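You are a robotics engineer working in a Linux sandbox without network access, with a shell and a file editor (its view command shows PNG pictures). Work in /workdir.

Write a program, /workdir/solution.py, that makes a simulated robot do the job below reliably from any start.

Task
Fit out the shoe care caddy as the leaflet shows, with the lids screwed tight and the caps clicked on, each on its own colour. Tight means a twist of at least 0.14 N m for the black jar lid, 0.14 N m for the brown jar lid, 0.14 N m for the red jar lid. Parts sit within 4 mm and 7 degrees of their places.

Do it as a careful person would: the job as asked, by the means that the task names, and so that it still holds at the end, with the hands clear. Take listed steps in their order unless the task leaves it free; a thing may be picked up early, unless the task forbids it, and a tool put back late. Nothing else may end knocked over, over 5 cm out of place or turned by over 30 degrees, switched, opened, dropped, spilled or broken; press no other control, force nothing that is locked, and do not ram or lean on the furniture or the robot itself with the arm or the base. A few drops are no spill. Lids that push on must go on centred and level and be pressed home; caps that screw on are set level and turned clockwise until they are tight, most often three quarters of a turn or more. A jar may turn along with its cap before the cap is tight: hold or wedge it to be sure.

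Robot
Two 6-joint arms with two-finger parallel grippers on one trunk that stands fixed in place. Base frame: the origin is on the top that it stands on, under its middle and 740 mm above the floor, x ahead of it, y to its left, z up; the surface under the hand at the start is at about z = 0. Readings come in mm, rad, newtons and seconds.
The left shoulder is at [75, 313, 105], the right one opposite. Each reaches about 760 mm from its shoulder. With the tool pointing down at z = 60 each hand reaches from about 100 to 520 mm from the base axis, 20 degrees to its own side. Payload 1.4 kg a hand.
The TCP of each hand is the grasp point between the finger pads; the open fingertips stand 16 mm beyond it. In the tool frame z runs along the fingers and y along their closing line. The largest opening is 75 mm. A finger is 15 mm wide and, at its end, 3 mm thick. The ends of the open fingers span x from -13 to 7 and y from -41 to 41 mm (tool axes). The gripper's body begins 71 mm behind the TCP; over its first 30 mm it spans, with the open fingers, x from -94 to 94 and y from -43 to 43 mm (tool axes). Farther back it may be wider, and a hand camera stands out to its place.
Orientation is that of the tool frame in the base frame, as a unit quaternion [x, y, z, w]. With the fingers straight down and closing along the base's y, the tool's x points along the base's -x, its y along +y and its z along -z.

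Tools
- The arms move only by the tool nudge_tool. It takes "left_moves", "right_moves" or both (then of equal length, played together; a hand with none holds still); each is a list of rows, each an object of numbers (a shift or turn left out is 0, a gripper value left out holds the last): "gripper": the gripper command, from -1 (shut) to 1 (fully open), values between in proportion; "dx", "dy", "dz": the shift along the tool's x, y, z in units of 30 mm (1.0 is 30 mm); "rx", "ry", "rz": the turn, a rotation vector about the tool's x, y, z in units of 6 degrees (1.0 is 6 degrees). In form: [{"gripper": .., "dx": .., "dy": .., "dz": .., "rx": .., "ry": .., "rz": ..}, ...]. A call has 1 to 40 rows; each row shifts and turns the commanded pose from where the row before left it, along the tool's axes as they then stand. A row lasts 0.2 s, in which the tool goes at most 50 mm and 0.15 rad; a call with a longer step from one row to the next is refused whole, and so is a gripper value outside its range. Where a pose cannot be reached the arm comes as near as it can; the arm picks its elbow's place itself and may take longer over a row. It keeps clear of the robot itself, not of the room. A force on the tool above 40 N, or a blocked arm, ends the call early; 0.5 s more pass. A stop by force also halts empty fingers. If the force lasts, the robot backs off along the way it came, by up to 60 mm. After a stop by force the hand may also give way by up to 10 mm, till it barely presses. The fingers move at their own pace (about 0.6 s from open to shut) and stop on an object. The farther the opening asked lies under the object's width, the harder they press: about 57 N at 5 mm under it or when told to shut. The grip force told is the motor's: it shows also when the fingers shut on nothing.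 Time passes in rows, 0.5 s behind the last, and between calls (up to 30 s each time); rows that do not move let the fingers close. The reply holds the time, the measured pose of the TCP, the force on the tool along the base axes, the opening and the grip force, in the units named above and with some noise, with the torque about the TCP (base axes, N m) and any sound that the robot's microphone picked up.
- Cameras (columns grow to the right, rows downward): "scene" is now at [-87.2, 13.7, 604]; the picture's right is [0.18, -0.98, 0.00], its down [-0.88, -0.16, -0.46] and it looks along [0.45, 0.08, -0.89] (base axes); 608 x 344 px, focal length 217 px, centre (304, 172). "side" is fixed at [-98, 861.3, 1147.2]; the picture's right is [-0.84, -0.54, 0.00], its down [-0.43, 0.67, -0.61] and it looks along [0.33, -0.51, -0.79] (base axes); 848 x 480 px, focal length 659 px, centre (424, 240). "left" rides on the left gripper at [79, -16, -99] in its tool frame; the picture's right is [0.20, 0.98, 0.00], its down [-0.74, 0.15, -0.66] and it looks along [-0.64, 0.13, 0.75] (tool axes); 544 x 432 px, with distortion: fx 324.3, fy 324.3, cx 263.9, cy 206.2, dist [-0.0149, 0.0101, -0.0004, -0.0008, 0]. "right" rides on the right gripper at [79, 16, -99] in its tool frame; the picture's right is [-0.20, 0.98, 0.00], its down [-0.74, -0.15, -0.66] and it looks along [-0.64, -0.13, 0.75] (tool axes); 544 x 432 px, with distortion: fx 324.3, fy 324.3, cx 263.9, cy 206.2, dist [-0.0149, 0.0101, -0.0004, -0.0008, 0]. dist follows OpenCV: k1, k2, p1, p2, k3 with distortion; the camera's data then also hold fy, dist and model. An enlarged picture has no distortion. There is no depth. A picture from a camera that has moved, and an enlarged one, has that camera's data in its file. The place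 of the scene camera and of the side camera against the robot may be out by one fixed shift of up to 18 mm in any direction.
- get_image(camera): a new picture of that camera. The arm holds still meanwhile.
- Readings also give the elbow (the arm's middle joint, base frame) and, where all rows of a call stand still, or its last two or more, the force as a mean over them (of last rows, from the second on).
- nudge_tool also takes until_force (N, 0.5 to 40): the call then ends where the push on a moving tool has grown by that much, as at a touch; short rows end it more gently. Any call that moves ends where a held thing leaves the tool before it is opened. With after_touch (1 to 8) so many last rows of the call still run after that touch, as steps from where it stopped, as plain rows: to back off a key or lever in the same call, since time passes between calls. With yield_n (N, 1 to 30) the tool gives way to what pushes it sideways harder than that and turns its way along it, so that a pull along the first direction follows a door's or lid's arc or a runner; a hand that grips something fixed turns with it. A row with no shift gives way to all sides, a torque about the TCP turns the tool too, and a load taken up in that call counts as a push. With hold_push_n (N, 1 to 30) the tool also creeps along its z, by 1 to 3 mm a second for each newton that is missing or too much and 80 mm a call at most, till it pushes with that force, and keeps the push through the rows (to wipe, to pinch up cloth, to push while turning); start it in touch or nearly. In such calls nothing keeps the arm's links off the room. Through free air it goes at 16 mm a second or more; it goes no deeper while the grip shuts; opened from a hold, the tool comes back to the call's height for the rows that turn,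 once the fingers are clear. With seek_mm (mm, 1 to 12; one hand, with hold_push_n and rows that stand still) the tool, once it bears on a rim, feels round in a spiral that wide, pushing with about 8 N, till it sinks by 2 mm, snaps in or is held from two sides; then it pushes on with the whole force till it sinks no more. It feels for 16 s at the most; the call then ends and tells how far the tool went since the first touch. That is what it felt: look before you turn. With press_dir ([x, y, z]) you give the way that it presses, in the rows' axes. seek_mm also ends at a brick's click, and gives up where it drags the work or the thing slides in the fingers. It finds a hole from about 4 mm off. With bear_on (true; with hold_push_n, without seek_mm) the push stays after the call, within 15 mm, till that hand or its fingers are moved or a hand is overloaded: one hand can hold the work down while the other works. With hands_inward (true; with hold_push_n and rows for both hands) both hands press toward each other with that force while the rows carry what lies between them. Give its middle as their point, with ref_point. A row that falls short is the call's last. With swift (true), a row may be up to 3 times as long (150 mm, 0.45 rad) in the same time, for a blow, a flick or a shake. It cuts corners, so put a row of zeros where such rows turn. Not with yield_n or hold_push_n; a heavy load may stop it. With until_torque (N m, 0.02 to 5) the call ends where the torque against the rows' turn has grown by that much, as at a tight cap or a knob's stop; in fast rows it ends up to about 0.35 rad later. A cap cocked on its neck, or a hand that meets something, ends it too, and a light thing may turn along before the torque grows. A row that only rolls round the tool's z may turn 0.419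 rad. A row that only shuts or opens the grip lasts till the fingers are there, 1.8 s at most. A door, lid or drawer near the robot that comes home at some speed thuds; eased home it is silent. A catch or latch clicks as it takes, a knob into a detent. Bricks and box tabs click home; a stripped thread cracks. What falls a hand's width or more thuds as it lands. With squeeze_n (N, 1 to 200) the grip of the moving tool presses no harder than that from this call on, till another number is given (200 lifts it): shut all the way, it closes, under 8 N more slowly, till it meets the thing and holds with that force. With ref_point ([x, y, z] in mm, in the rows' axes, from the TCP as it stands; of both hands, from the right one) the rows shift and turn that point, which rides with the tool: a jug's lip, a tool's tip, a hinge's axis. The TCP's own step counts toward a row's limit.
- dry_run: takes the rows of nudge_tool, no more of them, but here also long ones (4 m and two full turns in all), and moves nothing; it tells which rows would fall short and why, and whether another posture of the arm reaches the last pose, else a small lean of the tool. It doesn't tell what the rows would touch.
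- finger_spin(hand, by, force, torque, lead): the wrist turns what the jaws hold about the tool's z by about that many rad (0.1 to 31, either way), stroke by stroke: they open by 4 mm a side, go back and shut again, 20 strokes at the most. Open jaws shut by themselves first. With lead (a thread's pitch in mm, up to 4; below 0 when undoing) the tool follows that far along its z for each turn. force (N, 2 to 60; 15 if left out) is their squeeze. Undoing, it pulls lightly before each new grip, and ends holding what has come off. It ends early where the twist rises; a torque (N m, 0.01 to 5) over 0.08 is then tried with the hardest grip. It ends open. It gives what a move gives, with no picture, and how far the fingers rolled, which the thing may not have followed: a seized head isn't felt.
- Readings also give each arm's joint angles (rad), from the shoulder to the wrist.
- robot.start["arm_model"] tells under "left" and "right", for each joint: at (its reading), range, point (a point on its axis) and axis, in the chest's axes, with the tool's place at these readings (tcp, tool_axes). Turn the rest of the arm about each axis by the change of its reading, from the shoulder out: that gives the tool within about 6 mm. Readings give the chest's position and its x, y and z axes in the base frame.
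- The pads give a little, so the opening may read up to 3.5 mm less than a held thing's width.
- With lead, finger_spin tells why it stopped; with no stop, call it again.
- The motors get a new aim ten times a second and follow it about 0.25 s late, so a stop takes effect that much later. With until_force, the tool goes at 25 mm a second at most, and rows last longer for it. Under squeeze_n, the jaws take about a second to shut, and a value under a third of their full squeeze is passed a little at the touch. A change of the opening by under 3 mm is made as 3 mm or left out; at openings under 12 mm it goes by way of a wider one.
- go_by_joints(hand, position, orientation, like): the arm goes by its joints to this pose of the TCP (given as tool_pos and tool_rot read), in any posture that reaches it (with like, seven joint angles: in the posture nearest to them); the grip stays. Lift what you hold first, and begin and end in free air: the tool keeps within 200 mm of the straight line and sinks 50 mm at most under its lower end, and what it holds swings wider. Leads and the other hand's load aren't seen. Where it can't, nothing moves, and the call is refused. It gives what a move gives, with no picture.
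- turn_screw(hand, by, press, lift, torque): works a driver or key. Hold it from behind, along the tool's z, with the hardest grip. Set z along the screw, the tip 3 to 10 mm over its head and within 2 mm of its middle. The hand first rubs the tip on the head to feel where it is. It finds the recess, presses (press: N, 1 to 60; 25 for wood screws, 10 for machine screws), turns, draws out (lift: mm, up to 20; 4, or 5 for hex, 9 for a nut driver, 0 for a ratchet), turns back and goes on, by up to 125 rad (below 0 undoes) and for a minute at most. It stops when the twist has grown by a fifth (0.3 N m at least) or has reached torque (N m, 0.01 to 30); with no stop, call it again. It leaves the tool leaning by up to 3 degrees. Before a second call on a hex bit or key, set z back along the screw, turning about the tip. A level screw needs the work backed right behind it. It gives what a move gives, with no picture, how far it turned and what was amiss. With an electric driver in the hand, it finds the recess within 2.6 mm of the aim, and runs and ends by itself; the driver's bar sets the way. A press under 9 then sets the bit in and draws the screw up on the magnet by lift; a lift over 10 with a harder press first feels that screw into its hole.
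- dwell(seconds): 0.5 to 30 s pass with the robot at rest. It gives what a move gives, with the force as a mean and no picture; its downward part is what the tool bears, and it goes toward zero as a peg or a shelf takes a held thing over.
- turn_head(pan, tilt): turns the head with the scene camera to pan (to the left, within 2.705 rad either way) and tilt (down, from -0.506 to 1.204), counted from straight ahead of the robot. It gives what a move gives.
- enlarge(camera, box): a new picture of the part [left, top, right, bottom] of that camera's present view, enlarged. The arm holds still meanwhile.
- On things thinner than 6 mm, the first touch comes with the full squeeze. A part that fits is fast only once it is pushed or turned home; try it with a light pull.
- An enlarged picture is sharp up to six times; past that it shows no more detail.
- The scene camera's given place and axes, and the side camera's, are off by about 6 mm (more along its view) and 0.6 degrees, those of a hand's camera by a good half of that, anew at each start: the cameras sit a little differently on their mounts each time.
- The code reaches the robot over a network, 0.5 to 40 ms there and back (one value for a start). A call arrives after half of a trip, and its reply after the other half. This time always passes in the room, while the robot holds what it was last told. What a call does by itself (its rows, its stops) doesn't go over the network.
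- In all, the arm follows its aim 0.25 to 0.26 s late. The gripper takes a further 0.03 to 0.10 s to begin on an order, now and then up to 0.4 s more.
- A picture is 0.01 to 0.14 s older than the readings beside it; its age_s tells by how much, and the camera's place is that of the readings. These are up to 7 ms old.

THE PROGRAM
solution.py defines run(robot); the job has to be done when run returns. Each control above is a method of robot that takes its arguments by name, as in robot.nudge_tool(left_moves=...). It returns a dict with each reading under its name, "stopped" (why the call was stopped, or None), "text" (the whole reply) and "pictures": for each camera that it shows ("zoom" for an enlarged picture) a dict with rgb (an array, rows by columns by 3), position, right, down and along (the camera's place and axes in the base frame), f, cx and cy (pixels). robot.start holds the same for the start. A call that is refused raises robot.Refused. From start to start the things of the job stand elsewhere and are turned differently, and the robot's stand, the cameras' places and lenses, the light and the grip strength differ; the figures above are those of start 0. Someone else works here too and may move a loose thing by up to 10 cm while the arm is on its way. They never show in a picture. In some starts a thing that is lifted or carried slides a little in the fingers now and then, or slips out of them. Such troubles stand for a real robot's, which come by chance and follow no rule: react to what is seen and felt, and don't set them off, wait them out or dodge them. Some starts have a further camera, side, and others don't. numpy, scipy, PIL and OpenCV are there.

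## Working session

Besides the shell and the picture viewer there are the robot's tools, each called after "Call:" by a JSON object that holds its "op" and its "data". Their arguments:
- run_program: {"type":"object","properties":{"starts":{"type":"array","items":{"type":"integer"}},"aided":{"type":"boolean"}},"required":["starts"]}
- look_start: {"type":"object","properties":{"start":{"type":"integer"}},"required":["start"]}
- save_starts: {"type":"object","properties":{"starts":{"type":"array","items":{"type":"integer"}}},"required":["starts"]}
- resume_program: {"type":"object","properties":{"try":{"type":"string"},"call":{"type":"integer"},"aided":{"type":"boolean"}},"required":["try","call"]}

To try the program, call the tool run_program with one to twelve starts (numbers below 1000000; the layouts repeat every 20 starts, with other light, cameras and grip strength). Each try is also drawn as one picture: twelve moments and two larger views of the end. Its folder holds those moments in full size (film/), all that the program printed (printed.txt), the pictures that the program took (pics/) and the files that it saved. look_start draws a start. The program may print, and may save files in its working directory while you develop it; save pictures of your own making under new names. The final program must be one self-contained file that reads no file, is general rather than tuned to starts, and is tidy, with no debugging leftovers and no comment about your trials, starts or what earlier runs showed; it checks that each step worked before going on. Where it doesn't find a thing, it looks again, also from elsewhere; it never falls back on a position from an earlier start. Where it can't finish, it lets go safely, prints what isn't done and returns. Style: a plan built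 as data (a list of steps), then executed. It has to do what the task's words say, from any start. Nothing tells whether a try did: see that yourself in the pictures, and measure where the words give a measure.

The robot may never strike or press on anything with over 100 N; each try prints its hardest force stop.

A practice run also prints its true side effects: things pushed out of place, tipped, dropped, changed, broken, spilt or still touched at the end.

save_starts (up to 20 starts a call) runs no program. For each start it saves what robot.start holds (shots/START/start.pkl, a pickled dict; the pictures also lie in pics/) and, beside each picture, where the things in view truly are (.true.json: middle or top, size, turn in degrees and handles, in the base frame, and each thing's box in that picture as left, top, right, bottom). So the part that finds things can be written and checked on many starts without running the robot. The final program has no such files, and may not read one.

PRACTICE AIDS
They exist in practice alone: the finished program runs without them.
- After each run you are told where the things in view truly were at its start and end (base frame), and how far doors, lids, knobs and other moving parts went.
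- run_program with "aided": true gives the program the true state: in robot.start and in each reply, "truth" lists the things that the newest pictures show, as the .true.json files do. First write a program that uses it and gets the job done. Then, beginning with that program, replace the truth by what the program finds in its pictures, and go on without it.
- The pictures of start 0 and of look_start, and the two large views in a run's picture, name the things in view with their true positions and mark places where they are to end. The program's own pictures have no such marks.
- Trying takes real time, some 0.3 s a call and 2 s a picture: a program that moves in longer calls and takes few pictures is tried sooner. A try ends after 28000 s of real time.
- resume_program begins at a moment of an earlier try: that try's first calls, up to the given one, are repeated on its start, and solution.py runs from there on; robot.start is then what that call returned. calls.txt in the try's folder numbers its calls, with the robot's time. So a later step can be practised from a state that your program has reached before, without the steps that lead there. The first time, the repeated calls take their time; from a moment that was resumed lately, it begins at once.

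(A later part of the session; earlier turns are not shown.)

Call:
{"op": "run_program", "data": {"starts": [1,3,4,9,13,15,16,17,18,19], "aided": true}}

```text
start 1: the program ran to its end; ended at 1615 s after 786 calls; force stops 0; side effects: bottle white cap on the floor; picture: runs/038_start1/film.png
truly, at the start (base frame, mm): shoe care caddy middle [251.0, 55.0, 25.0], turned 170.0 degrees; slotted divider middle [387.0, 333.0, 29.0], turned -90.0 degrees; slotted divider middle [332.0, 333.0, 29.0], turned -90.0 degrees; handle panel middle [442.0, 333.0, 66.0], turned -90.0 degrees; black dauber middle [265.0, 368.0, 64.0], turned -90.0 degrees; brown dauber middle [265.0, 298.0, 64.0], turned -90.0 degrees; red dauber middle [265.0, 438.0, 64.0], turned -90.0 degrees; shoe horn middle [265.0, 233.0, 64.0], turned -90.0 degrees; black polish jar middle [342.0, -215.0, 31.0], turned -93.0 degrees; brown polish jar middle [338.0, -298.0, 31.0], turned -93.0 degrees; red polish jar middle [333.0, -381.0, 31.0], turned -93.0 degrees; white cleaner bottle middle [397.0, -324.0, 55.0], turned -115.0 degrees; blue gloss bottle middle [430.0, -414.0, 55.0], turned 160.0 degrees; black jar lid middle [230.0, -298.0, 16.0], turned -135.0 degrees; brown jar lid middle [250.0, -376.0, 16.0], turned -93.0 degrees; red jar lid middle [259.0, -211.0, 16.0], turned -93.0 degrees
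truly, at the end (base frame, mm): shoe care caddy middle [250.0, 58.0, 25.0], turned 171.0 degrees; slotted divider middle [297.0, 51.0, 29.0], turned 81.0 degrees; slotted divider middle [204.0, 66.0, 29.0], turned 81.0 degrees; handle panel middle [250.0, 59.0, 66.0], turned 171.0 degrees; black dauber middle [265.0, 368.0, 64.0], turned -90.0 degrees; brown dauber middle [265.0, 298.0, 64.0], turned -90.0 degrees; red dauber middle [265.0, 438.0, 64.0], turned -90.0 degrees; shoe horn middle [265.0, 233.0, 64.0], turned -90.0 degrees; black polish jar middle [352.0, 88.0, 31.0], turned 159.0 degrees; brown polish jar middle [256.0, 103.0, 31.0], turned -92.0 degrees; red polish jar middle [163.0, 118.0, 31.0], turned -144.0 degrees; white cleaner bottle middle [318.0, -2.0, 55.0], turned -41.0 degrees; blue gloss bottle middle [131.0, 28.0, 55.0], turned -20.0 degrees; black jar lid middle [352.0, 88.0, 50.0], turned 98.0 degrees; brown jar lid middle [256.0, 103.0, 50.0], turned -131.0 degrees; red jar lid middle [163.0, 118.0, 50.0], turned 176.0 degrees
white cap: the white cap doesn't go in
white cap: the white cap doesn't go in
white cap: there is no place to put the white cap
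white cap: the white cap doesn't go in
white cap: there is no place to put the white cap
white cap: the white cap doesn't go in
white cap: there is no place to put the white cap
the white cap could not be fitted
Not done: white cap, blue cap, black dauber, brown dauber, red dauber, shoe horn

start 3: the program ran to its end; ended at 1438 s after 744 calls; force stops 0; side effects: none; picture: runs/038_start3/film.png
truly, at the start (base frame, mm): shoe care caddy middle [259.0, 124.0, 25.0], turned 173.0 degrees; slotted divider middle [379.0, 438.0, 29.0], turned -91.0 degrees; slotted divider middle [324.0, 439.0, 29.0], turned -91.0 degrees; handle panel middle [434.0, 438.0, 66.0], turned -91.0 degrees; black dauber middle [257.0, 474.0, 64.0], turned -91.0 degrees; brown dauber middle [256.0, 404.0, 64.0], turned -91.0 degrees; red dauber middle [258.0, 544.0, 64.0], turned -91.0 degrees; shoe horn middle [256.0, 339.0, 64.0], turned -91.0 degrees; black polish jar middle [346.0, -96.0, 31.0], turned -66.0 degrees; brown polish jar middle [337.0, -195.0, 31.0], turned -93.0 degrees; red polish jar middle [333.0, -277.0, 31.0], turned -93.0 degrees; white cleaner bottle middle [421.0, -229.0, 55.0], turned -93.0 degrees; blue gloss bottle middle [417.0, -289.0, 55.0], turned -93.0 degrees; black jar lid middle [255.0, -190.0, 16.0], turned -93.0 degrees; brown jar lid middle [250.0, -273.0, 16.0], turned -93.0 degrees; red jar lid middle [225.0, -103.0, 16.0], turned -74.0 degrees
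truly, at the end (base frame, mm): shoe care caddy middle [259.0, 124.0, 25.0], turned 172.0 degrees; slotted divider middle [306.0, 117.0, 29.0], turned 82.0 degrees; slotted divider middle [212.0, 131.0, 29.0], turned 82.0 degrees; handle panel middle [260.0, 124.0, 66.0], turned 172.0 degrees; black dauber middle [368.0, 60.0, 64.0], turned -150.0 degrees; brown dauber middle [274.0, 73.0, 64.0], turned -150.0 degrees; red dauber middle [180.0, 86.0, 64.0], turned -160.0 degrees; shoe horn middle [233.0, 78.0, 64.0], turned 172.0 degrees; black polish jar middle [360.0, 155.0, 31.0], turned 27.0 degrees; brown polish jar middle [265.0, 168.0, 31.0], turned 21.0 degrees; red polish jar middle [171.0, 182.0, 31.0], turned -90.0 degrees; white cleaner bottle middle [327.0, 66.0, 55.0], turned -3.0 degrees; blue gloss bottle middle [140.0, 91.0, 55.0], turned 26.0 degrees; black jar lid middle [360.0, 155.0, 50.0], turned -61.0 degrees; brown jar lid middle [265.0, 168.0, 50.0], turned -168.0 degrees; red jar lid middle [171.0, 182.0, 50.0], turned 160.0 degrees
The caddy is fitted out.

start 4: the program ran to its end; ended at 1288 s after 641 calls; force stops 0; side effects: none; picture: runs/038_start4/film.png
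truly, at the start (base frame, mm): shoe care caddy middle [281.0, 137.0, 25.0], turned 176.0 degrees; slotted divider middle [387.0, 433.0, 29.0], turned -90.0 degrees; slotted divider middle [332.0, 433.0, 29.0], turned -90.0 degrees; handle panel middle [442.0, 433.0, 66.0], turned -90.0 degrees; black dauber middle [265.0, 468.0, 64.0], turned -90.0 degrees; brown dauber middle [265.0, 398.0, 64.0], turned -90.0 degrees; red dauber middle [265.0, 538.0, 64.0], turned -90.0 degrees; shoe horn middle [265.0, 333.0, 64.0], turned -90.0 degrees; black polish jar middle [358.0, -122.0, 31.0], turned -123.0 degrees; brown polish jar middle [347.0, -195.0, 31.0], turned -90.0 degrees; red polish jar middle [347.0, -278.0, 31.0], turned -90.0 degrees; white cleaner bottle middle [432.0, -225.0, 55.0], turned -90.0 degrees; blue gloss bottle middle [521.0, -307.0, 15.0], turned 89.0 degrees; black jar lid middle [264.0, -195.0, 16.0], turned -90.0 degrees; brown jar lid middle [244.0, -273.0, 16.0], turned 11.0 degrees; red jar lid middle [229.0, -114.0, 16.0], turned 71.0 degrees
truly, at the end (base frame, mm): shoe care caddy middle [281.0, 137.0, 25.0], turned 176.0 degrees; slotted divider middle [329.0, 134.0, 29.0], turned -94.0 degrees; slotted divider middle [234.0, 141.0, 29.0], turned 86.0 degrees; handle panel middle [282.0, 137.0, 66.0], turned 176.0 degrees; black dauber middle [265.0, 468.0, 64.0], turned -90.0 degrees; brown dauber middle [265.0, 398.0, 64.0], turned -90.0 degrees; red dauber middle [265.0, 538.0, 64.0], turned -90.0 degrees; shoe horn middle [265.0, 333.0, 64.0], turned -90.0 degrees; black polish jar middle [380.0, 176.0, 31.0], turned 89.0 degrees; brown polish jar middle [285.0, 181.0, 31.0], turned 143.0 degrees; red polish jar middle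 [191.0, 190.0, 31.0], turned -91.0 degrees; white cleaner bottle middle [354.0, 83.0, 55.0], turned -11.0 degrees; blue gloss bottle middle [521.0, -307.0, 15.0], turned 89.0 degrees; black jar lid middle [380.0, 176.0, 50.0], turned -169.0 degrees; brown jar lid middle [285.0, 181.0, 50.0], turned 154.0 degrees; red jar lid middle [191.0, 190.0, 50.0], turned -108.0 degrees
red jar: the red jar slipped out of the fingers
blue bottle: the blue bottle can't be reached
blue bottle: the blue bottle can't be reached
blue bottle: the blue bottle can't be reached
blue bottle: the blue bottle can't be reached
blue bottle: the blue bottle can't be reached
blue bottle: the blue bottle can't be reached
blue bottle: the blue bottle can't be reached
the blue bottle could not be fitted
Not done: blue bottle, white cap, blue cap, black dauber, brown dauber, red dauber, shoe horn

start 9: the program ran to its end; ended at 372 s after 237 calls; force stops 0; side effects: none; picture: runs/038_start9/film.png
truly, at the start (base frame, mm): shoe care caddy middle [330.0, 59.0, 25.0], turned -177.0 degrees; slotted divider middle [386.0, 441.0, 29.0], turned -89.0 degrees; slotted divider middle [331.0, 440.0, 29.0], turned -89.0 degrees; handle panel middle [441.0, 443.0, 66.0], turned -89.0 degrees; black dauber middle [263.0, 473.0, 64.0], turned -89.0 degrees; brown dauber middle [265.0, 403.0, 64.0], turned -89.0 degrees; red dauber middle [262.0, 543.0, 64.0], turned -89.0 degrees; shoe horn middle [267.0, 338.0, 64.0], turned -89.0 degrees; black polish jar middle [340.0, -115.0, 31.0], turned -89.0 degrees; brown polish jar middle [341.0, -198.0, 31.0], turned -89.0 degrees; red polish jar middle [357.0, -287.0, 31.0], turned -44.0 degrees; white cleaner bottle middle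 [516.0, -228.0, 15.0], turned 92.0 degrees; blue gloss bottle middle [427.0, -287.0, 55.0], turned -89.0 degrees; black jar lid middle [258.0, -200.0, 16.0], turned -89.0 degrees; brown jar lid middle [259.0, -283.0, 16.0], turned -89.0 degrees; red jar lid middle [242.0, -122.0, 16.0], turned 7.0 degrees
truly, at the end (base frame, mm): shoe care caddy middle [334.0, 56.0, 25.0], turned -177.0 degrees; slotted divider middle [382.0, 59.0, 29.0], turned 93.0 degrees; slotted divider middle [290.0, 40.0, 52.0], turned 95.0 degrees; handle panel middle [28.0, 741.0, 58.0], turned -85.0 degrees; black dauber middle [241.0, 481.0, 64.0], turned -87.0 degrees; brown dauber middle [247.0, 411.0, 64.0], turned -86.0 degrees; red dauber middle [235.0, 551.0, 64.0], turned -86.0 degrees; shoe horn middle [250.0, 346.0, 64.0], turned -85.0 degrees; black polish jar middle [340.0, -115.0, 31.0], turned -89.0 degrees; brown polish jar middle [341.0, -198.0, 31.0], turned -89.0 degrees; red polish jar middle [357.0, -287.0, 31.0], turned -44.0 degrees; white cleaner bottle middle [516.0, -228.0, 15.0], turned 92.0 degrees; blue gloss bottle middle [427.0, -287.0, 55.0], turned -89.0 degrees; black jar lid middle [258.0, -200.0, 16.0], turned -89.0 degrees; brown jar lid middle [259.0, -283.0, 16.0], turned -89.0 degrees; red jar lid middle [242.0, -122.0, 16.0], turned 7.0 degrees
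handle panel: the left arm can't reach there
handle panel: there is no place to put the handle panel
handle panel: there is no place to put the handle panel
handle panel: there is no place to put the handle panel
handle panel: there is no place to put the handle panel
handle panel: there is no place to put the handle panel
handle panel: there is no place to put the handle panel
the handle panel could not be fitted
Not done: handle panel, black jar, brown jar, red jar, black lid, brown lid, red lid, white bottle, blue bottle, white cap, blue cap, black dauber, brown dauber, red dauber, shoe horn

start 13: the program ran to its end; ended at 1342 s after 706 calls; force stops 0; side effects: none; picture: runs/038_start13/film.png
truly, at the start (base frame, mm): shoe care caddy middle [312.0, 24.0, 25.0], turned -13.0 degrees; slotted divider middle [387.0, 333.0, 29.0], turned -90.0 degrees; slotted divider middle [332.0, 333.0, 29.0], turned -90.0 degrees; handle panel middle [442.0, 333.0, 66.0], turned -90.0 degrees; black dauber middle [265.0, 368.0, 64.0], turned -90.0 degrees; brown dauber middle [265.0, 298.0, 64.0], turned -90.0 degrees; red dauber middle [265.0, 438.0, 64.0], turned -90.0 degrees; shoe horn middle [265.0, 233.0, 64.0], turned -90.0 degrees; black polish jar middle [357.0, -159.0, 28.0], turned 135.0 degrees; brown polish jar middle [347.0, -295.0, 31.0], turned -90.0 degrees; red polish jar middle [483.0, -396.0, 28.0], turned 37.0 degrees; white cleaner bottle middle [432.0, -325.0, 55.0], turned -90.0 degrees; blue gloss bottle middle [404.0, -386.0, 55.0], turned 79.0 degrees; black jar lid middle [225.0, -307.0, 15.0], turned -170.0 degrees; brown jar lid middle [264.0, -378.0, 16.0], turned -90.0 degrees; red jar lid middle [224.0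, -199.0, 15.0], turned 5.0 degrees
truly, at the end (base frame, mm): shoe care caddy middle [313.0, 27.0, 25.0], turned -13.0 degrees; slotted divider middle [268.0, 38.0, 29.0], turned 77.0 degrees; slotted divider middle [360.0, 16.0, 29.0], turned 77.0 degrees; handle panel middle [314.0, 26.0, 66.0], turned 167.0 degrees; black dauber middle [210.0, 102.0, 64.0], turned -150.0 degrees; brown dauber middle [303.0, 80.0, 64.0], turned -130.0 degrees; red dauber middle [395.0, 58.0, 64.0], turned -160.0 degrees; shoe horn middle [344.0, 71.0, 64.0], turned -13.0 degrees; black polish jar middle [210.0, 5.0, 31.0], turned 34.0 degrees; brown polish jar middle [302.0, -17.0, 31.0], turned -85.0 degrees; red polish jar middle [396.0, -37.0, 31.0], turned -8.0 degrees; white cleaner bottle middle [251.0, 92.0, 55.0], turned 9.0 degrees; blue gloss bottle middle [435.0, 50.0, 55.0], turned 140.0 degrees; black jar lid middle [210.0, 5.0, 50.0], turned 10.0 degrees; brown jar lid middle [302.0, -17.0, 50.0], turned -25.0 degrees; red jar lid middle [396.0, -37.0, 50.0], turned 31.0 degrees
The caddy is fitted out.

start 15: the program ran to its end; ended at 1852 s after 854 calls; force stops 0; side effects: none; picture: runs/038_start15/film.png
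truly, at the start (base frame, mm): shoe care caddy middle [253.0, 68.0, 25.0], turned 177.0 degrees; slotted divider middle [390.0, 340.0, 29.0], turned -88.0 degrees; slotted divider middle [335.0, 338.0, 29.0], turned -88.0 degrees; handle panel middle [445.0, 342.0, 66.0], turned -88.0 degrees; black dauber middle [267.0, 371.0, 64.0], turned -88.0 degrees; brown dauber middle [269.0, 301.0, 64.0], turned -88.0 degrees; red dauber middle [265.0, 441.0, 64.0], turned -88.0 degrees; shoe horn middle [272.0, 236.0, 64.0], turned -88.0 degrees; black polish jar middle [336.0, -197.0, 31.0], turned -87.0 degrees; brown polish jar middle [359.0, -291.0, 31.0], turned -61.0 degrees; red polish jar middle [345.0, -363.0, 31.0], turned -87.0 degrees; white cleaner bottle middle [427.0, -305.0, 55.0], turned -87.0 degrees; blue gloss bottle middle [443.0, -358.0, 55.0], turned 122.0 degrees; black jar lid middle [217.0, -291.0, 15.0], turned -163.0 degrees; brown jar lid middle [272.0, -392.0, 16.0], turned -4.0 degrees; red jar lid middle [233.0, -197.0, 16.0], turned -151.0 degrees
truly, at the end (base frame, mm): shoe care caddy middle [251.0, 67.0, 25.0], turned 177.0 degrees; slotted divider middle [299.0, 64.0, 29.0], turned 87.0 degrees; slotted divider middle [205.0, 70.0, 29.0], turned 87.0 degrees; handle panel middle [252.0, 67.0, 66.0], turned 177.0 degrees; black dauber middle [288.0, 340.0, 19.0], turned 121.0 degrees; brown dauber middle [270.0, 301.0, 64.0], turned -88.0 degrees; red dauber middle [265.0, 441.0, 64.0], turned -88.0 degrees; shoe horn middle [272.0, 236.0, 64.0], turned -88.0 degrees; black polish jar middle [348.0, 106.0, 31.0], turned -9.0 degrees; brown polish jar middle [253.0, 112.0, 31.0], turned -62.0 degrees; red polish jar middle [159.0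, 117.0, 31.0], turned -112.0 degrees; white cleaner bottle middle [323.0, 14.0, 55.0], turned 48.0 degrees; blue gloss bottle middle [135.0, 25.0, 55.0], turned -108.0 degrees; black jar lid middle [348.0, 106.0, 50.0], turned -113.0 degrees; brown jar lid middle [253.0, 112.0, 50.0], turned -25.0 degrees; red jar lid middle [159.0, 117.0, 50.0], turned 45.0 degrees
black dauber: the black dauber doesn't go in
black dauber: the black dauber doesn't go in
black dauber: the black dauber is not where it was put
black dauber: the black dauber is not where it was
black dauber: the black dauber is not where it was
black dauber: the black dauber can't be reached
black dauber: the black dauber can't be reached
the black dauber could not be fitted
Not done: black dauber, brown dauber, red dauber, shoe horn

start 16: the program ran to its end; ended at 1403 s after 424 calls; force stops 1, the hardest at 43 N; side effects: none; picture: runs/038_start16/film.png
truly, at the start (base frame, mm): shoe care caddy middle [268.0, 111.0, 25.0], turned -91.0 degrees; slotted divider middle [377.0, 432.0, 29.0], turned -91.0 degrees; slotted divider middle [322.0, 433.0, 29.0], turned -91.0 degrees; handle panel middle [432.0, 432.0, 66.0], turned -91.0 degrees; black dauber middle [255.0, 469.0, 64.0], turned -91.0 degrees; brown dauber middle [254.0, 399.0, 64.0], turned -91.0 degrees; red dauber middle [256.0, 539.0, 64.0], turned -91.0 degrees; shoe horn middle [253.0, 334.0, 64.0], turned -91.0 degrees; black polish jar middle [347.0, -112.0, 31.0], turned -90.0 degrees; brown polish jar middle [347.0, -195.0, 31.0], turned -90.0 degrees; red polish jar middle [347.0, -278.0, 31.0], turned -90.0 degrees; white cleaner bottle middle [432.0, -225.0, 55.0], turned -90.0 degrees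; blue gloss bottle middle [421.0, -311.0, 55.0], turned 66.0 degrees; black jar lid middle [273.0, -196.0, 16.0], turned -115.0 degrees; brown jar lid middle [234.0, -292.0, 16.0], turned 134.0 degrees; red jar lid middle [245.0, -95.0, 16.0], turned 49.0 degrees
truly, at the end (base frame, mm): shoe care caddy middle [290.0, 163.0, 25.0], turned -72.0 degrees; slotted divider middle [275.0, 208.0, 29.0], turned 18.0 degrees; slotted divider middle [305.0, 118.0, 29.0], turned -162.0 degrees; handle panel middle [289.0, 163.0, 66.0], turned 108.0 degrees; black dauber middle [248.0, 517.0, 64.0], turned -91.0 degrees; brown dauber middle [247.0, 447.0, 64.0], turned -91.0 degrees; red dauber middle [249.0, 587.0, 64.0], turned -91.0 degrees; shoe horn middle [246.0, 382.0, 64.0], turned -91.0 degrees; black polish jar middle [217.0, 239.0, 31.0], turned -62.0 degrees; brown polish jar middle [248.0, 148.0, 31.0], turned 110.0 degrees; red polish jar middle [278.0, 58.0, 31.0], turned 40.0 degrees; white cleaner bottle middle [432.0, -225.0, 55.0], turned -90.0 degrees; blue gloss bottle middle [421.0, -311.0, 55.0], turned 66.0 degrees; black jar lid middle [217.0, 239.0, 51.0], turned -54.0 degrees; brown jar lid middle [234.0, -292.0, 16.0], turned 134.0 degrees; red jar lid middle [245.0, -95.0, 16.0], turned 49.0 degrees
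black lid: the black lid is not where it was
black lid: the fingers missed the lid
black lid: the caddy is not to be seen
black lid: the caddy is not to be seen
black lid: the caddy is not to be seen
black lid: the caddy is not to be seen
black lid: the caddy is not to be seen
the black lid could not be fitted
Not done: black lid, brown lid, red lid, white bottle, blue bottle, white cap, blue cap, black dauber, brown dauber, red dauber, shoe horn

start 17: the program ran to its end; ended at 1219 s after 594 calls; force stops 0; side effects: none; picture: runs/038_start17/film.png
truly, at the start (base frame, mm): shoe care caddy middle [306.0, 92.0, 25.0], turned 166.0 degrees; slotted divider middle [403.0, 421.0, 29.0], turned -96.0 degrees; slotted divider middle [349.0, 427.0, 29.0], turned -96.0 degrees; handle panel middle [458.0, 415.0, 66.0], turned -96.0 degrees; black dauber middle [286.0, 469.0, 64.0], turned -96.0 degrees; brown dauber middle [278.0, 400.0, 64.0], turned -96.0 degrees; red dauber middle [294.0, 539.0, 64.0], turned -96.0 degrees; shoe horn middle [271.0, 335.0, 64.0], turned -96.0 degrees; black polish jar middle [347.0, -112.0, 31.0], turned -90.0 degrees; brown polish jar middle [347.0, -195.0, 31.0], turned -90.0 degrees; red polish jar middle [347.0, -278.0, 31.0], turned -90.0 degrees; white cleaner bottle middle [514.0, -216.0, 15.0], turned 90.0 degrees; blue gloss bottle middle [406.0, -281.0, 55.0], turned 33.0 degrees; black jar lid middle [267.0, -228.0, 16.0], turned -38.0 degrees; brown jar lid middle [240.0, -310.0, 13.0], turned 97.0 degrees; red jar lid middle [264.0, -112.0, 16.0], turned -90.0 degrees
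truly, at the end (base frame, mm): shoe care caddy middle [305.0, 91.0, 25.0], turned 165.0 degrees; slotted divider middle [352.0, 79.0, 29.0], turned -105.0 degrees; slotted divider middle [260.0, 103.0, 29.0], turned 75.0 degrees; handle panel middle [306.0, 91.0, 66.0], turned 165.0 degrees; black dauber middle [286.0, 469.0, 64.0], turned -96.0 degrees; brown dauber middle [278.0, 400.0, 64.0], turned -96.0 degrees; red dauber middle [294.0, 539.0, 64.0], turned -96.0 degrees; shoe horn middle [271.0, 335.0, 64.0], turned -96.0 degrees; black polish jar middle [408.0, 111.0, 31.0], turned 84.0 degrees; brown polish jar middle [317.0, 134.0, 31.0], turned 84.0 degrees; red polish jar middle [225.0, 159.0, 31.0], turned -106.0 degrees; white cleaner bottle middle [514.0, -216.0, 15.0], turned 90.0 degrees; blue gloss bottle middle [406.0, -281.0, 55.0], turned 33.0 degrees; black jar lid middle [408.0, 111.0, 50.0], turned 96.0 degrees; brown jar lid middle [317.0, 134.0, 50.0], turned 32.0 degrees; red jar lid middle [225.0, 159.0, 50.0], turned 154.0 degrees
white bottle: the white bottle can't be reached
white bottle: the white bottle can't be reached
white bottle: the white bottle can't be reached
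white bottle: the white bottle can't be reached
white bottle: the white bottle can't be reached
white bottle: the white bottle can't be reached
white bottle: the white bottle can't be reached
the white bottle could not be fitted
Not done: white bottle, blue bottle, white cap, blue cap, black dauber, brown dauber, red dauber, shoe horn

start 18: the program ran to its end; ended at 1382 s after 666 calls; force stops 0; side effects: none; picture: runs/038_start18/film.png
truly, at the start (base frame, mm): shoe care caddy middle [279.0, 155.0, 25.0], turned -92.0 degrees; slotted divider middle [337.0, 483.0, 29.0], turned -90.0 degrees; slotted divider middle [282.0, 483.0, 29.0], turned -90.0 degrees; handle panel middle [392.0, 483.0, 66.0], turned -90.0 degrees; black dauber middle [215.0, 518.0, 64.0], turned -90.0 degrees; brown dauber middle [215.0, 448.0, 64.0], turned -90.0 degrees; red dauber middle [215.0, 588.0, 64.0], turned -90.0 degrees; shoe horn middle [215.0, 383.0, 64.0], turned -90.0 degrees; black polish jar middle [305.0, -45.0, 31.0], turned -163.0 degrees; brown polish jar middle [297.0, -145.0, 31.0], turned -90.0 degrees; red polish jar middle [297.0, -228.0, 31.0], turned -90.0 degrees; white cleaner bottle middle [382.0, -175.0, 55.0], turned -90.0 degrees; blue gloss bottle middle [469.0, -277.0, 15.0], turned 88.0 degrees; black jar lid middle [169.0, -146.0, 14.0], turned 178.0 degrees; brown jar lid middle [197.0, -228.0, 16.0], turned -44.0 degrees; red jar lid middle [214.0, -62.0, 16.0], turned -90.0 degrees
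truly, at the end (base frame, mm): shoe care caddy middle [281.0, 157.0, 25.0], turned -92.0 degrees; slotted divider middle [283.0, 205.0, 29.0], turned 178.0 degrees; slotted divider middle [280.0, 110.0, 29.0], turned 178.0 degrees; handle panel middle [281.0, 157.0, 66.0], turned 88.0 degrees; black dauber middle [215.0, 518.0, 64.0], turned -90.0 degrees; brown dauber middle [215.0, 448.0, 64.0], turned -90.0 degrees; red dauber middle [215.0, 588.0, 64.0], turned -90.0 degrees; shoe horn middle [215.0, 383.0, 64.0], turned -90.0 degrees; black polish jar middle [240.0, 254.0, 31.0], turned 140.0 degrees; brown polish jar middle [236.0, 158.0, 31.0], turned -133.0 degrees; red polish jar middle [233.0, 65.0, 31.0], turned 109.0 degrees; white cleaner bottle middle [333.0, 231.0, 55.0], turned -110.0 degrees; blue gloss bottle middle [469.0, -277.0, 15.0], turned 88.0 degrees; black jar lid middle [240.0, 254.0, 50.0], turned 71.0 degrees; brown jar lid middle [236.0, 158.0, 50.0], turned -156.0 degrees; red jar lid middle [233.0, 65.0, 50.0], turned -41.0 degrees
black lid: the black lid is not where it was
blue bottle: the blue bottle can't be reached
blue bottle: the blue bottle can't be reached
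blue bottle: the blue bottle can't be reached
blue bottle: the blue bottle can't be reached
blue bottle: the blue bottle can't be reached
blue bottle: the blue bottle can't be reached
blue bottle: the blue bottle can't be reached
the blue bottle could not be fitted
Not done: blue bottle, white cap, blue cap, black dauber, brown dauber, red dauber, shoe horn

start 19: the program ran to its end; ended at 1491 s after 833 calls; force stops 0; side effects: none; picture: runs/038_start19/film.png
truly, at the start (base frame, mm): shoe care caddy middle [259.0, 116.0, 25.0], turned -176.0 degrees; slotted divider middle [395.0, 425.0, 29.0], turned -94.0 degrees; slotted divider middle [340.0, 429.0, 29.0], turned -94.0 degrees; handle panel middle [449.0, 421.0, 66.0], turned -94.0 degrees; black dauber middle [275.0, 468.0, 64.0], turned -94.0 degrees; brown dauber middle [270.0, 398.0, 64.0], turned -94.0 degrees; red dauber middle [280.0, 538.0, 64.0], turned -94.0 degrees; shoe horn middle [266.0, 333.0, 64.0], turned -94.0 degrees; black polish jar middle [348.0, -114.0, 31.0], turned -98.0 degrees; brown polish jar middle [355.0, -196.0, 31.0], turned -97.0 degrees; red polish jar middle [357.0, -276.0, 31.0], turned 42.0 degrees; white cleaner bottle middle [436.0, -236.0, 55.0], turned -97.0 degrees; blue gloss bottle middle [429.0, -295.0, 55.0], turned -97.0 degrees; black jar lid middle [273.0, -186.0, 16.0], turned -97.0 degrees; brown jar lid middle [263.0, -268.0, 16.0], turned -97.0 degrees; red jar lid middle [258.0, -87.0, 16.0], turned -56.0 degrees
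truly, at the end (base frame, mm): shoe care caddy middle [259.0, 115.0, 25.0], turned -177.0 degrees; slotted divider middle [306.0, 118.0, 29.0], turned 93.0 degrees; slotted divider middle [212.0, 112.0, 29.0], turned 93.0 degrees; handle panel middle [259.0, 115.0, 66.0], turned -177.0 degrees; black dauber middle [379.0, 73.0, 64.0], turned -144.0 degrees; brown dauber middle [283.0, 67.0, 64.0], turned 136.0 degrees; red dauber middle [188.0, 62.0, 64.0], turned -154.0 degrees; shoe horn middle [242.0, 65.0, 64.0], turned -176.0 degrees; black polish jar middle [351.0, 166.0, 31.0], turned 94.0 degrees; brown polish jar middle [257.0, 160.0, 31.0], turned -13.0 degrees; red polish jar middle [161.0, 153.0, 31.0], turned 40.0 degrees; white cleaner bottle middle [338.0, 70.0, 55.0], turned 13.0 degrees; blue gloss bottle middle [149.0, 59.0, 55.0], turned -49.0 degrees; black jar lid middle [351.0, 166.0, 50.0], turned 25.0 degrees; brown jar lid middle [257.0, 160.0, 50.0], turned -172.0 degrees; red jar lid middle [161.0, 153.0, 50.0], turned -171.0 degrees
red jar: the red jar slipped out of the fingers
black lid: the black lid is not where it was
white cap: the white cap is not between the fingers
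white cap: the white cap is not between the fingers
The caddy is fitted out.
```

```bash
cd /workdir/dev; cat lg; cat tr; cat vv.py; grep -n "TROUBLE\|=== check\|^leg\|seated" ../runs/038_start9/log.txt | cut -c1-200
```

```text
#!/bin/bash
# lg run [from-pattern] : compact log
f=$(ls -d /workdir/runs/$1* | head -1)/log.txt
sed -n "/${2:-.}/,\$p" $f | sed -E 's/ +/ /g; s/\[ /[/g; s/ \]/]/g; s/ cpu=[0-9]+ wall=[0-9]+//; s/ nudge//' | cut -c1-${W:-190}
#!/bin/bash
# tr run : short digest of each try of a run
for d in /workdir/runs/$1*; do echo "== $(basename $d) $(grep -c '^===.* done' $d/log.txt) done; $(grep ^view $d/log.txt | tail -1 | sed -E 's/cam=\[[^]]*\]//')"
grep -E '^(TROUBLE|GAVE|missing|found|lost|===.*trouble)|stopped in|heard' $d/log.txt | grep -v -E 'heard: snap$' | sed -E 's/ +/ /g; s/\[ /[/g; s/ \]/]/g; s/ M=\[[^]]*\]//; s/ ff=[0-9.]+//; s/ nudge//; s/, .press_dir[^}]*//; s/; the commanded.*//' | awk '/^===/{printf " [ck %s]\n",$3; next} /^TROUBLE/{printf "%s",$0; next} {print}' | cut -c1-${W:-170} | head -${N:-14}; done
"""vv.py run views cols scale [crop] : overlay logged views (last good fit per thing, else belief)"""
from dbg import *
from survey import *
import glob
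D.on=False
def shapes():
    S={n:s for n,s,*_ in FURNISHINGS}; b=Belief()
    for s in PLAN: S[s.name]=Part(b,s).shape
    return S
def rundir(r): return glob.glob(f'/workdir/runs/{r}*')[0]
def loadview(r,n):
    p=pickle.load(open(f'{rundir(r)}/v/{n}.pkl','rb')); p['rgb']=cv2.imdecode(p['png'],1); fits=[]
    if os.path.exists(f'{rundir(r)}/v/{n}.fits'):
        f=open(f'{rundir(r)}/v/{n}.fits','rb')
        while True:
            try: fits.append(pickle.load(f))
            except EOFError: break
    v=View(p,p['frame']); return v,p,fits
def show(r,n,scale,crop=None,raw=False):
    v,p,fits=loadview(r,n); S=shapes()
    B={k:(S[k],f) for k,f in p['things'].items()}
    for h,(f,o,_) in p['arms'].items(): B[h]=(gripper_shape(round(o)),f); S[h]=B[h][0]
    best={}
    for name,rel,sh,cnt,prior in fits:
        if cnt and sh>=best.get(name,0)-0.02: best[name]=sh; B[name]=(S[name],v.frame@rel)
    names=list(B); balance(v,list(B.values()))
    return overlay(v,list(B.values()),draw=[] if raw else [names.index(k) for k in best],scale=scale,crop=crop)
if __name__=='__main__':
    a=sys.argv; ns=eval(a[2]); crop=eval(a[5]) if len(a)>5 else None
    montage([show(a[1],abs(n),float(a[4]),crop,n<0) for n in ns],int(a[3]),labels=ns)
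457:=== checkpoint 35 survey
458:leg first divider left to caddy cost 5.1 hold [-18.36   0.    36.53] [ 0.17  0.   -0.98]
508:seated first divider [ 0.45 -0.23  0.27  0.19  0.18 -0.05] [(0.94, 113), (0.98, 189)] [377.0, 62.0, 29.0] y92 t0 [331.0, 440.0, 29.0] y-89 t0
509:=== checkpoint 60 done first divider
510:leg second divider left to caddy cost 4.6 hold [-18.36   0.    36.53] [ 0.17  0.   -0.98]
559:seated second divider [-0.27 -0.5   0.07  0.09 -0.04  0.07] [(0.95, 128), (0.97, 143)] [377.0, 62.0, 29.0] y92 t0 [283.0, 56.0, 29.0] y93 t0
560:=== checkpoint 86 done second divider
561:leg handle panel left to caddy cost 4.3 hold [ -4.62   0.   110.83] [ 0.34  0.   -0.94]
646:TROUBLE handle panel the left arm can't reach there
647:=== checkpoint 127 trouble
683:TROUBLE handle panel there is no place to put the handle panel
684:=== checkpoint 145 trouble
715:TROUBLE handle panel there is no place to put the handle panel
716:=== checkpoint 162 trouble
748:TROUBLE handle panel there is no place to put the handle panel
749:=== checkpoint 180 trouble
780:TROUBLE handle panel there is no place to put the handle panel
781:=== checkpoint 197 trouble
813:TROUBLE handle panel there is no place to put the handle panel
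814:=== checkpoint 214 trouble
846:TROUBLE handle panel there is no place to put the handle panel
847:=== checkpoint 232 trouble
```

```bash
cd /workdir/dev && W=210 ./lg 038_start9 "leg handle" | head -122
```

```text
leg handle panel left to caddy cost 4.3 hold [-4.62 0. 110.83] [0.34 0. -0.94]
#87 t=205.5 l n=30 g=18.0 tool=[430.41 435.51 162.03] F=[-0.4 0.3 0.] M=[0.01 -0.02 -0.03] w=18.2 ff=0.0 
view 41 #88 cam=[452.75 329.08 225.64] f=324
 fit v41 rack: share 0.73 n 319 blur 2.1 d [-0.03 0.15 -1.] [-0.15 0. -0.25] chi 1.3
 fit v41 handle panel: share 0.89 n 135 blur 2.4 d [0.32 0.38 -0.23] [-0.4 0.19 0.22] chi 1.3
#89 t=208.0 l n=8 tool=[425.82 451.53 118.42] F=[2.4 0.1 0.7] M=[-0.02 0. 0.01] w=18.2 ff=0.1 
view 42 #90 cam=[452.05 345.94 181.94] f=324
 fit v42 rack: share 0.70 n 303 blur 1.1 d [-0.32 -0.38 0.04] [-0.12 0.03 -0.09] chi 1.0
 fit v42 rack: share 0.69 n 302 blur 12.1 d [-0.11 -0.74 -0.12] [-0.12 0.12 -0.28] chi 0.8
 fit v42 handle panel: share 0.78 n 142 blur 1.2 d [-0.13 -0.1 -0.33] [-0.01 -0.05 0.08] chi 0.8
#91 t=209.4 l n=1 tool=[427.71 452.13 118.05] F=[-2.3 -1.2 -0.5] M=[0. -0.02 0.04] w=18.2 ff=0.1 
#92 t=210.3 l n=1 {'squeeze_n': 200.0} g=0.0 tool=[427.81 451.95 117.54] F=[0.3 -0.6 1.1] M=[-0.01 -0.02 0.07] w=5.4 ff=51.7 
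#93 t=211.8 l n=5 tool=[426.83 452.6 137.43] F=[-1.5 -0.1 -1.3] M=[0. 0. -0.02] w=5.4 ff=51.9 
view 43 #94 cam=[452.39 346.85 200.96] f=324
 fit v43 handle panel: share 0.83 n 116 blur 2.7 d [0.27 0.4 -0.6] [0.17 -0.1 -0.04] chi 0.7
#95 t=217.1 l n=22 tool=[321.81 68.45 215.06] F=[0.5 0.5 -1.] M=[0.01 0.01 0.01] w=5.4 ff=52.1 
view 44 #96 cam=[216.91 41.55 279.46] f=324
 fit v44 caddy: share 0.84 n 591 blur 2.0 d [0.54 1.7 0.71] [0.23 -0.03 -0.11] chi 1.3
 fit v44 handle panel: share 0.88 n 113 blur 1.3 d [1.24 -0.21 -0.07] [-0.14 -0.47 -0.07] chi 0.8
#97 t=219.3 l n=6 tool=[325.82 70.18 169.41] F=[1.4 -2. -0.9] M=[0.04 0. 0.02] w=5.4 ff=52.0 
view 45 #98 cam=[221.05 42.96 233.82] f=324
 fit v45 caddy: share 0.83 n 724 blur 1.4 d [-0.27 -0.62 0.64] [0.12 -0.19 0.23] chi 2.1
 fit v45 handle panel: share 0.89 n 113 blur 0.4 d [0.4 -0.06 0.12] [-0.06 -0.11 -0.02] chi 0.7
view 46 #99 cam=[-89.15 -10.42 622.93] f=800
 fit v46 caddy: share 0.82 n 1536 blur 0.2 d [0.13 -0.02 0.15] [0.01 -0.01 -0.03] chi 0.8
 fit v46 handle panel: share 0.90 n 103 blur 0.9 d [0.39 -0.34 0.01] [0.07 0. -0.18] chi 1.5
rel [0.73 -0.87 50.69 -0.08 -0.48 -0.33] sd [1.11 0.18 0.65]
#100 t=221.4 l n=3 tool=[325.29 69.57 163.66] F=[0.8 -0.9 -1.] M=[-0.01 0. -0.01] w=5.4 ff=51.7 
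#101 t=223.4 l n=7 tool=[327.9 69.28 156.] F=[-1.1 -0.1 3.] M=[0.05 -0.34 0.02] w=5.4 ff=51.6 
lower 35.0 [-4.93 0.11 37.86 0.09 1.01 -0.12]
#102 t=225.1 l n=6 tool=[327.3 69.02 146.42] F=[-3.7 0.3 4.3] M=[0.03 -0.4 0.01] w=5.4 ff=52.1 
lower 25.5 [-4.52 0.29 28.28 0.07 1.12 -0.22]
#103 t=226.8 l n=6 tool=[326.78 69.41 143.34] F=[-2.5 1.1 19.7] M=[0.15 0.19 0.05] w=5.4 ff=52.0 
lower 16.0 [-4.7 0.78 25.25 0.55 1.46 -0.18]
#104 t=229.5 l n=11 tool=[326.11 69.27 168.83] F=[-0.1 0.7 -1.1] M=[-0.02 -0.01 0.02] w=5.4 ff=52.2 
view 47 #105 cam=[220.15 42.18 231.3] f=324
 fit v47 caddy: share 0.84 n 712 blur 1.5 d [0.14 -0.08 -0.01] [0.04 -0.08 0.09] chi 0.6
 fit v47 handle panel: share 0.58 n 115 blur 0.3 d [0.12 -0.01 0.12] [-0.01 -0. 0.04] chi 0.5
 fit v47 handle panel: share 0.91 n 105 blur 6.7 d [-7.48 -0.01 0.33] [-0.02 4.17 0.04] chi 0.7
view 48 #106 cam=[-89.11 -10.63 622.95] f=800
 fit v48 caddy: share 0.84 n 1482 blur 0.2 d [0.05 0.06 0.16] [0.03 -0.03 0.] chi 1.0
 fit v48 handle panel: share 0.92 n 94 blur 0.9 d [-0.22 -0.13 0.09] [0.04 0.1 -0.1] chi 0.6
rel [-9.62 -0.48 51.03 -0.16 4.63 -0.26] sd [1.45 0.21 0.97]
#107 t=232.9 l n=9 tool=[325.65 67.68 163.28] F=[0.1 0.6 -2.3] M=[-0.01 0.01 0.02] w=5.4 ff=51.5 
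#108 t=234.7 l n=6 tool=[327.35 68.64 155.39] F=[-1. -0.9 5.2] M=[0.03 -0.38 0.02] w=5.4 ff=51.5 
lower 35.0 [-3.11 0.89 36.93 0.19 0.62 0.23]
#109 t=236.4 l n=6 tool=[325.05 68.25 146.06] F=[-3. 0.2 4.5] M=[0.06 -0.45 0.06] w=5.4 ff=52.4 
lower 25.5 [-0.14 0.82 27.56 0.04 0.29 0.03]
#110 t=238.1 l n=6 tool=[324.27 69.71 143.62] F=[-2. 1.7 23.7] M=[0.15 0.14 0.05] w=5.4 ff=52.2 
lower 16.0 [-0.29 0.88 25.17 0.86 0.71 0.05]
#111 t=254.8 l n=2 {'hold_push_n': 8, 'seek_mm': 6, 'press_dir': [0.29190623339435223, 0.0165057864265625, 0.9563045069014172]} tool=[326.32 62.79 145.84] F=[-1.7 2.3 6.3] M=[0.13 0.13 0.06] w=5.4 ff=51.8 the l
#112 t=257.0 l n=8 tool=[329.48 66.46 163.79] F=[0.3 -0.5 -0.8] M=[0.09 0. 0.01] w=5.4 ff=51.3 
view 49 #113 cam=[228.89 39.11 234.48] f=324
 fit v49 caddy: share 0.82 n 750 blur 1.6 d [0.25 1.21 0.56] [0.31 -0.19 -0.] chi 1.8
 fit v49 handle panel: share 0.58 n 101 blur 0.4 d [0.13 -0.24 0.1] [-0.1 -0.02 0.09] chi 1.5
 fit v49 handle panel: share 0.91 n 99 blur 6.3 d [-11.62 -0.4 1.44] [-0.29 6.36 -0.07] chi 1.2
view 50 #114 cam=[-89.13 -10.79 622.89] f=800
 fit v50 caddy: share 0.85 n 1509 blur 0.1 d [-0.2 0.09 0.1] [0.02 -0.01 0.01] chi 2.6
 fit v50 handle panel: share 0.92 n 108 blur 0.8 d [-1.18 -0.03 0.23] [-0.05 0.61 -0.17] chi 0.7
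rel [-16.51 1.23 46.33 -0.54 6.87 0.11] sd [1.33 0.22 1.11]
#115 t=261.3 l n=12 tool=[330.42 67.25 161.79] F=[-1.1 1.5 -2.3] M=[0.09 0. -0.04] w=5.4 ff=52.0 
#116 t=263.0 l n=6 tool=[326.78 68.07 154.74] F=[-1.6 0.2 3.4] M=[0.15 -0.39 0.01] w=5.4 ff=52.2 
lower 35.0 [-2.17 1.55 36.59 0.22 0.65 0.14]
#117 t=264.7 l n=6 tool=[323.84 68.2 145.94] F=[-2. 0.1 4.9] M=[0.13 -0.36 0.01] w=5.4 ff=51.8 
lower 25.5 [2.09 1.16 27.74 0.21 -0.05 0.15]
#118 t=266.4 l n=6 tool=[322.7 68.64 144.09] F=[-3.1 2.2 19.6] M=[0.25 -0.14 -0.03] w=5.4 ff=51.8 
lower 16.0 [3.23 1.74 25.9 0.78 -0.07 0.]
#119 t=283.2 l n=2 {'hold_push_n': 8, 'seek_mm': 6, 'press_dir': [0.1658407800231138, 0.019778537969098963, 0.9859541800292394]} tool=[325.5 63.96 145.74] F=[-3.6 2.4 9.1] M=[0.21 0.21 -0.07] w=5.4 ff=52.0 the 
#120 t=285.3 l n=8 tool=[332.86 66.8 161.89] F=[-1.7 2.3 -2.6] M=[0.24 0. -0.05] w=5.4 ff=51.8 
view 51 #121 cam=[239.27 40.68 242.01] f=324
 fit v51 caddy: share 0.83 n 822 blur 1.6 d [0.31 1.8 0.38] [0.37 -0.09 -0.08] chi 2.0
 fit v51 handle panel: share 0.49 n 96 blur 0.3 d [0.23 -0.19 -0.01] [-0.08 -0.11 0.06] chi 1.0
 fit v51 handle panel: share 0.93 n 100 blur 5.9 d [-16.61 -0.52 2.29] [-0.35 9.04 0.05] chi 1.7
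view 52 #122 cam=[-89.08 -10.9 622.94] f=800
 fit v52 caddy: share 0.81 n 1482 blur 0.1 d [-0.12 0.24 0.19] [0.03 -0.01 -0.01] chi 3.7
 fit v52 handle panel: share 0.95 n 123 blur 0.7 d [0.3 0.04 0.16] [0.02 -0.09 0.06] chi 0.4
rel [-26.27 0.97 45.88 -0.39 10.37 0.31] sd [0.77 0.22 1.23]
#123 t=290.4 l n=16 tool=[337.15 67.7 160.59] F=[-0.8 3.2 -2.3] M=[0.24 -0.09 -0.08] w=5.4 ff=52.3 
#124 t=292.3 l n=7 tool=[330.84 67.39 154.27] F=[-0.2 1.1 4.] M=[0.23 -0.48 -0.07] w=5.4 ff=51.6 
lower 35.0 [-7.58 2.56 36.35 0.24 1.64 0.14]
#125 t=294.1 l n=6 tool=[325.7 67.42 146.5] F=[2.8 0.9 9.4] M=[0.25 0.04 -0.08] w=5.4 ff=52.6 
lower 25.5 [-0.25 2.57 28.49 0.46 0.49 0.04]
#126 t=295.8 l n=6 tool=[324.64 68.13 144.53] F=[2.8 2.3 23.4] M=[0.37 -0.01 -0.13] w=5.4 ff=52.5 
lower 16.0 [0.57 2.89 26.55 1.05 0.59 0.16]
#127 t=312.5 l n=2 {'hold_push_n': 8, 'seek_mm': 6, 'press_dir': [0.02179990101500432, 0.029081723028474244, 0.9993392905822482]} tool=[332.28 68.4 146.34] F=[-3.5 3. 5.9] M=[0.19 -0.02 -0.2] w=5.4 ff=52.4 the 
TROUBLE handle panel the left arm can't reach there
=== checkpoint 127 trouble
#128 t=313.2 l n=1 tool=[332.28 68.4 146.34] F=[-3.1 3.2 6.7] M=[0.17 0.04 -0.2] w=5.4 ff=52.1 
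#129 t=316.8 l n=15 tool=[318.96 81.93 190.08] F=[-1. 1.3 -3.] M=[0.2 0.05 -0.1] w=5.4 ff=51.8 
#130 t=325.1 l n=36 tool=[14.03 673.24 202.75] F=[-0.1 -1.7 -2.4] M=[0.01 -0.01 0.] w=5.4 ff=52.1 
#131 t=325.8 r n=1 tool=[38.75 -710.37 239.09] F=[-0.9 0.2 -0.1] M=[0.02 -0.01 -0.01] w=74.9 ff=0.0 
view 53 #132 cam=[-89.01 -10.95 622.94] f=263
view 54 #133 cam=[-89.01 -10.95 622.94] f=600
 fit v54 caddy: share 0.18 n 1904 blur 0.1 d [-0.07 0.01 0.06] [-0.01 0.04 -0.] chi 1.1
 fit v54 caddy: share 0.78 n 1899 blur 6.1 d [-3.95 3.13 -0.28] [0.05 0. 0.42] chi 1.4
view 55 #134 cam=[-89.02 -10.96 622.96] f=600
 fit v55 rack: share 0.02 n 758 blur 0.2 d [0.03 -0.07 -0.01] [0. -0. -0.] chi 0.2
 fit v55 rack: share 0.87 n 629 blur 7.1 d [-19.53 -20.41 -0.92] [-0.02 -0.14 3.6] chi 5.2
view 56 #135 cam=[-89.05 -11.31 622.91] f=600
 fit v56 mat: share 0.70 n 254 blur 0.2 d [0.34 0.1 -0.05] [-0. -0.01 -0.01] chi 1.3
view 57 #136 cam=[-89.1 -11.25 622.98] f=800
 fit v57 black jar: share 0.99 n 220 blur 0.5 d [0.16 -1.07 0.22] [0.02 0.04 0.] chi 2.6
view 58 #137 cam=[-89.21 -11.05 622.9] f=800
 fit v58 brown jar: share 0.98 n 218 blur 0.4 d [0.2 -0.36 0.03] [0.02 0.05 0.02] chi 1.5
view 59 #138 cam=[-89.33 -10.95 622.83] f=800
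 fit v59 red jar: share 0.97 n 220 blur 0.4 d [0.14 0.07 -0.39] [0.03 0.03 0.] chi 0.9
view 60 #139 cam=[-89.37 -10.83 622.9] f=800
 fit v60 white bottle: share 0.96 n 113 blur 0.6 d [0.25 -0.09 0.05] [0. -0.05 0.] chi 0.6
view 61 #140 cam=[-89.43 -10.77 622.87] f=800
 fit v61 blue bottle: share 0.84 n 149 blur 0.5 d [-0.56 -0.21 0.03] [0.01 0.04 -0.] chi 1.0
view 62 #141 cam=[-89.43 -10.73 622.87] f=800
 fit v62 black lid: share 0.89 n 212 blur 0.4 d [0.15 -0.13 0.12] [-0. 0.01 0.01] chi 0.8
view 63 #142 cam=[-89.5 -10.7 622.85] f=800
 fit v63 brown lid: share 0.32 n 196 blur 0.4 d [0.04 0.3 -0.16] [0. -0.01 0.01] chi 0.8
 fit v63 brown lid: share 0.74 n 197 blur 6.6 d [-2.3 -2.74 0.05] [-0.01 -0.01 -0.] chi 0.6
view 64 #143 cam=[-89.5 -10.71 622.84] f=800
 fit v64 red lid: share 0.81 n 229 blur 0.4 d [0.31 0.46 -0.02] [0. 0.02 -0.01] chi 1.7
view 65 #144 cam=[-89.52 -10.76 622.8] f=800
 fit v65 white cap: share 0.61 n 79 blur 0.6 d [-0.1 -0.9 0.24] [0. -0.01 -0.02] chi 1.4
 fit v65 white cap: share 0.90 n 79 blur 5.2 d [4.11 -2.06 0.08] [-0. -0. -0.] chi 0.8
view 66 #145 cam=[-89.48 -10.8 622.8] f=800
 fit v66 blue cap: share 0.93 n 123 blur 0.3 d [-0.23 -0.28 0.17] [-0. -0.01 -0.] chi 0.9
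```

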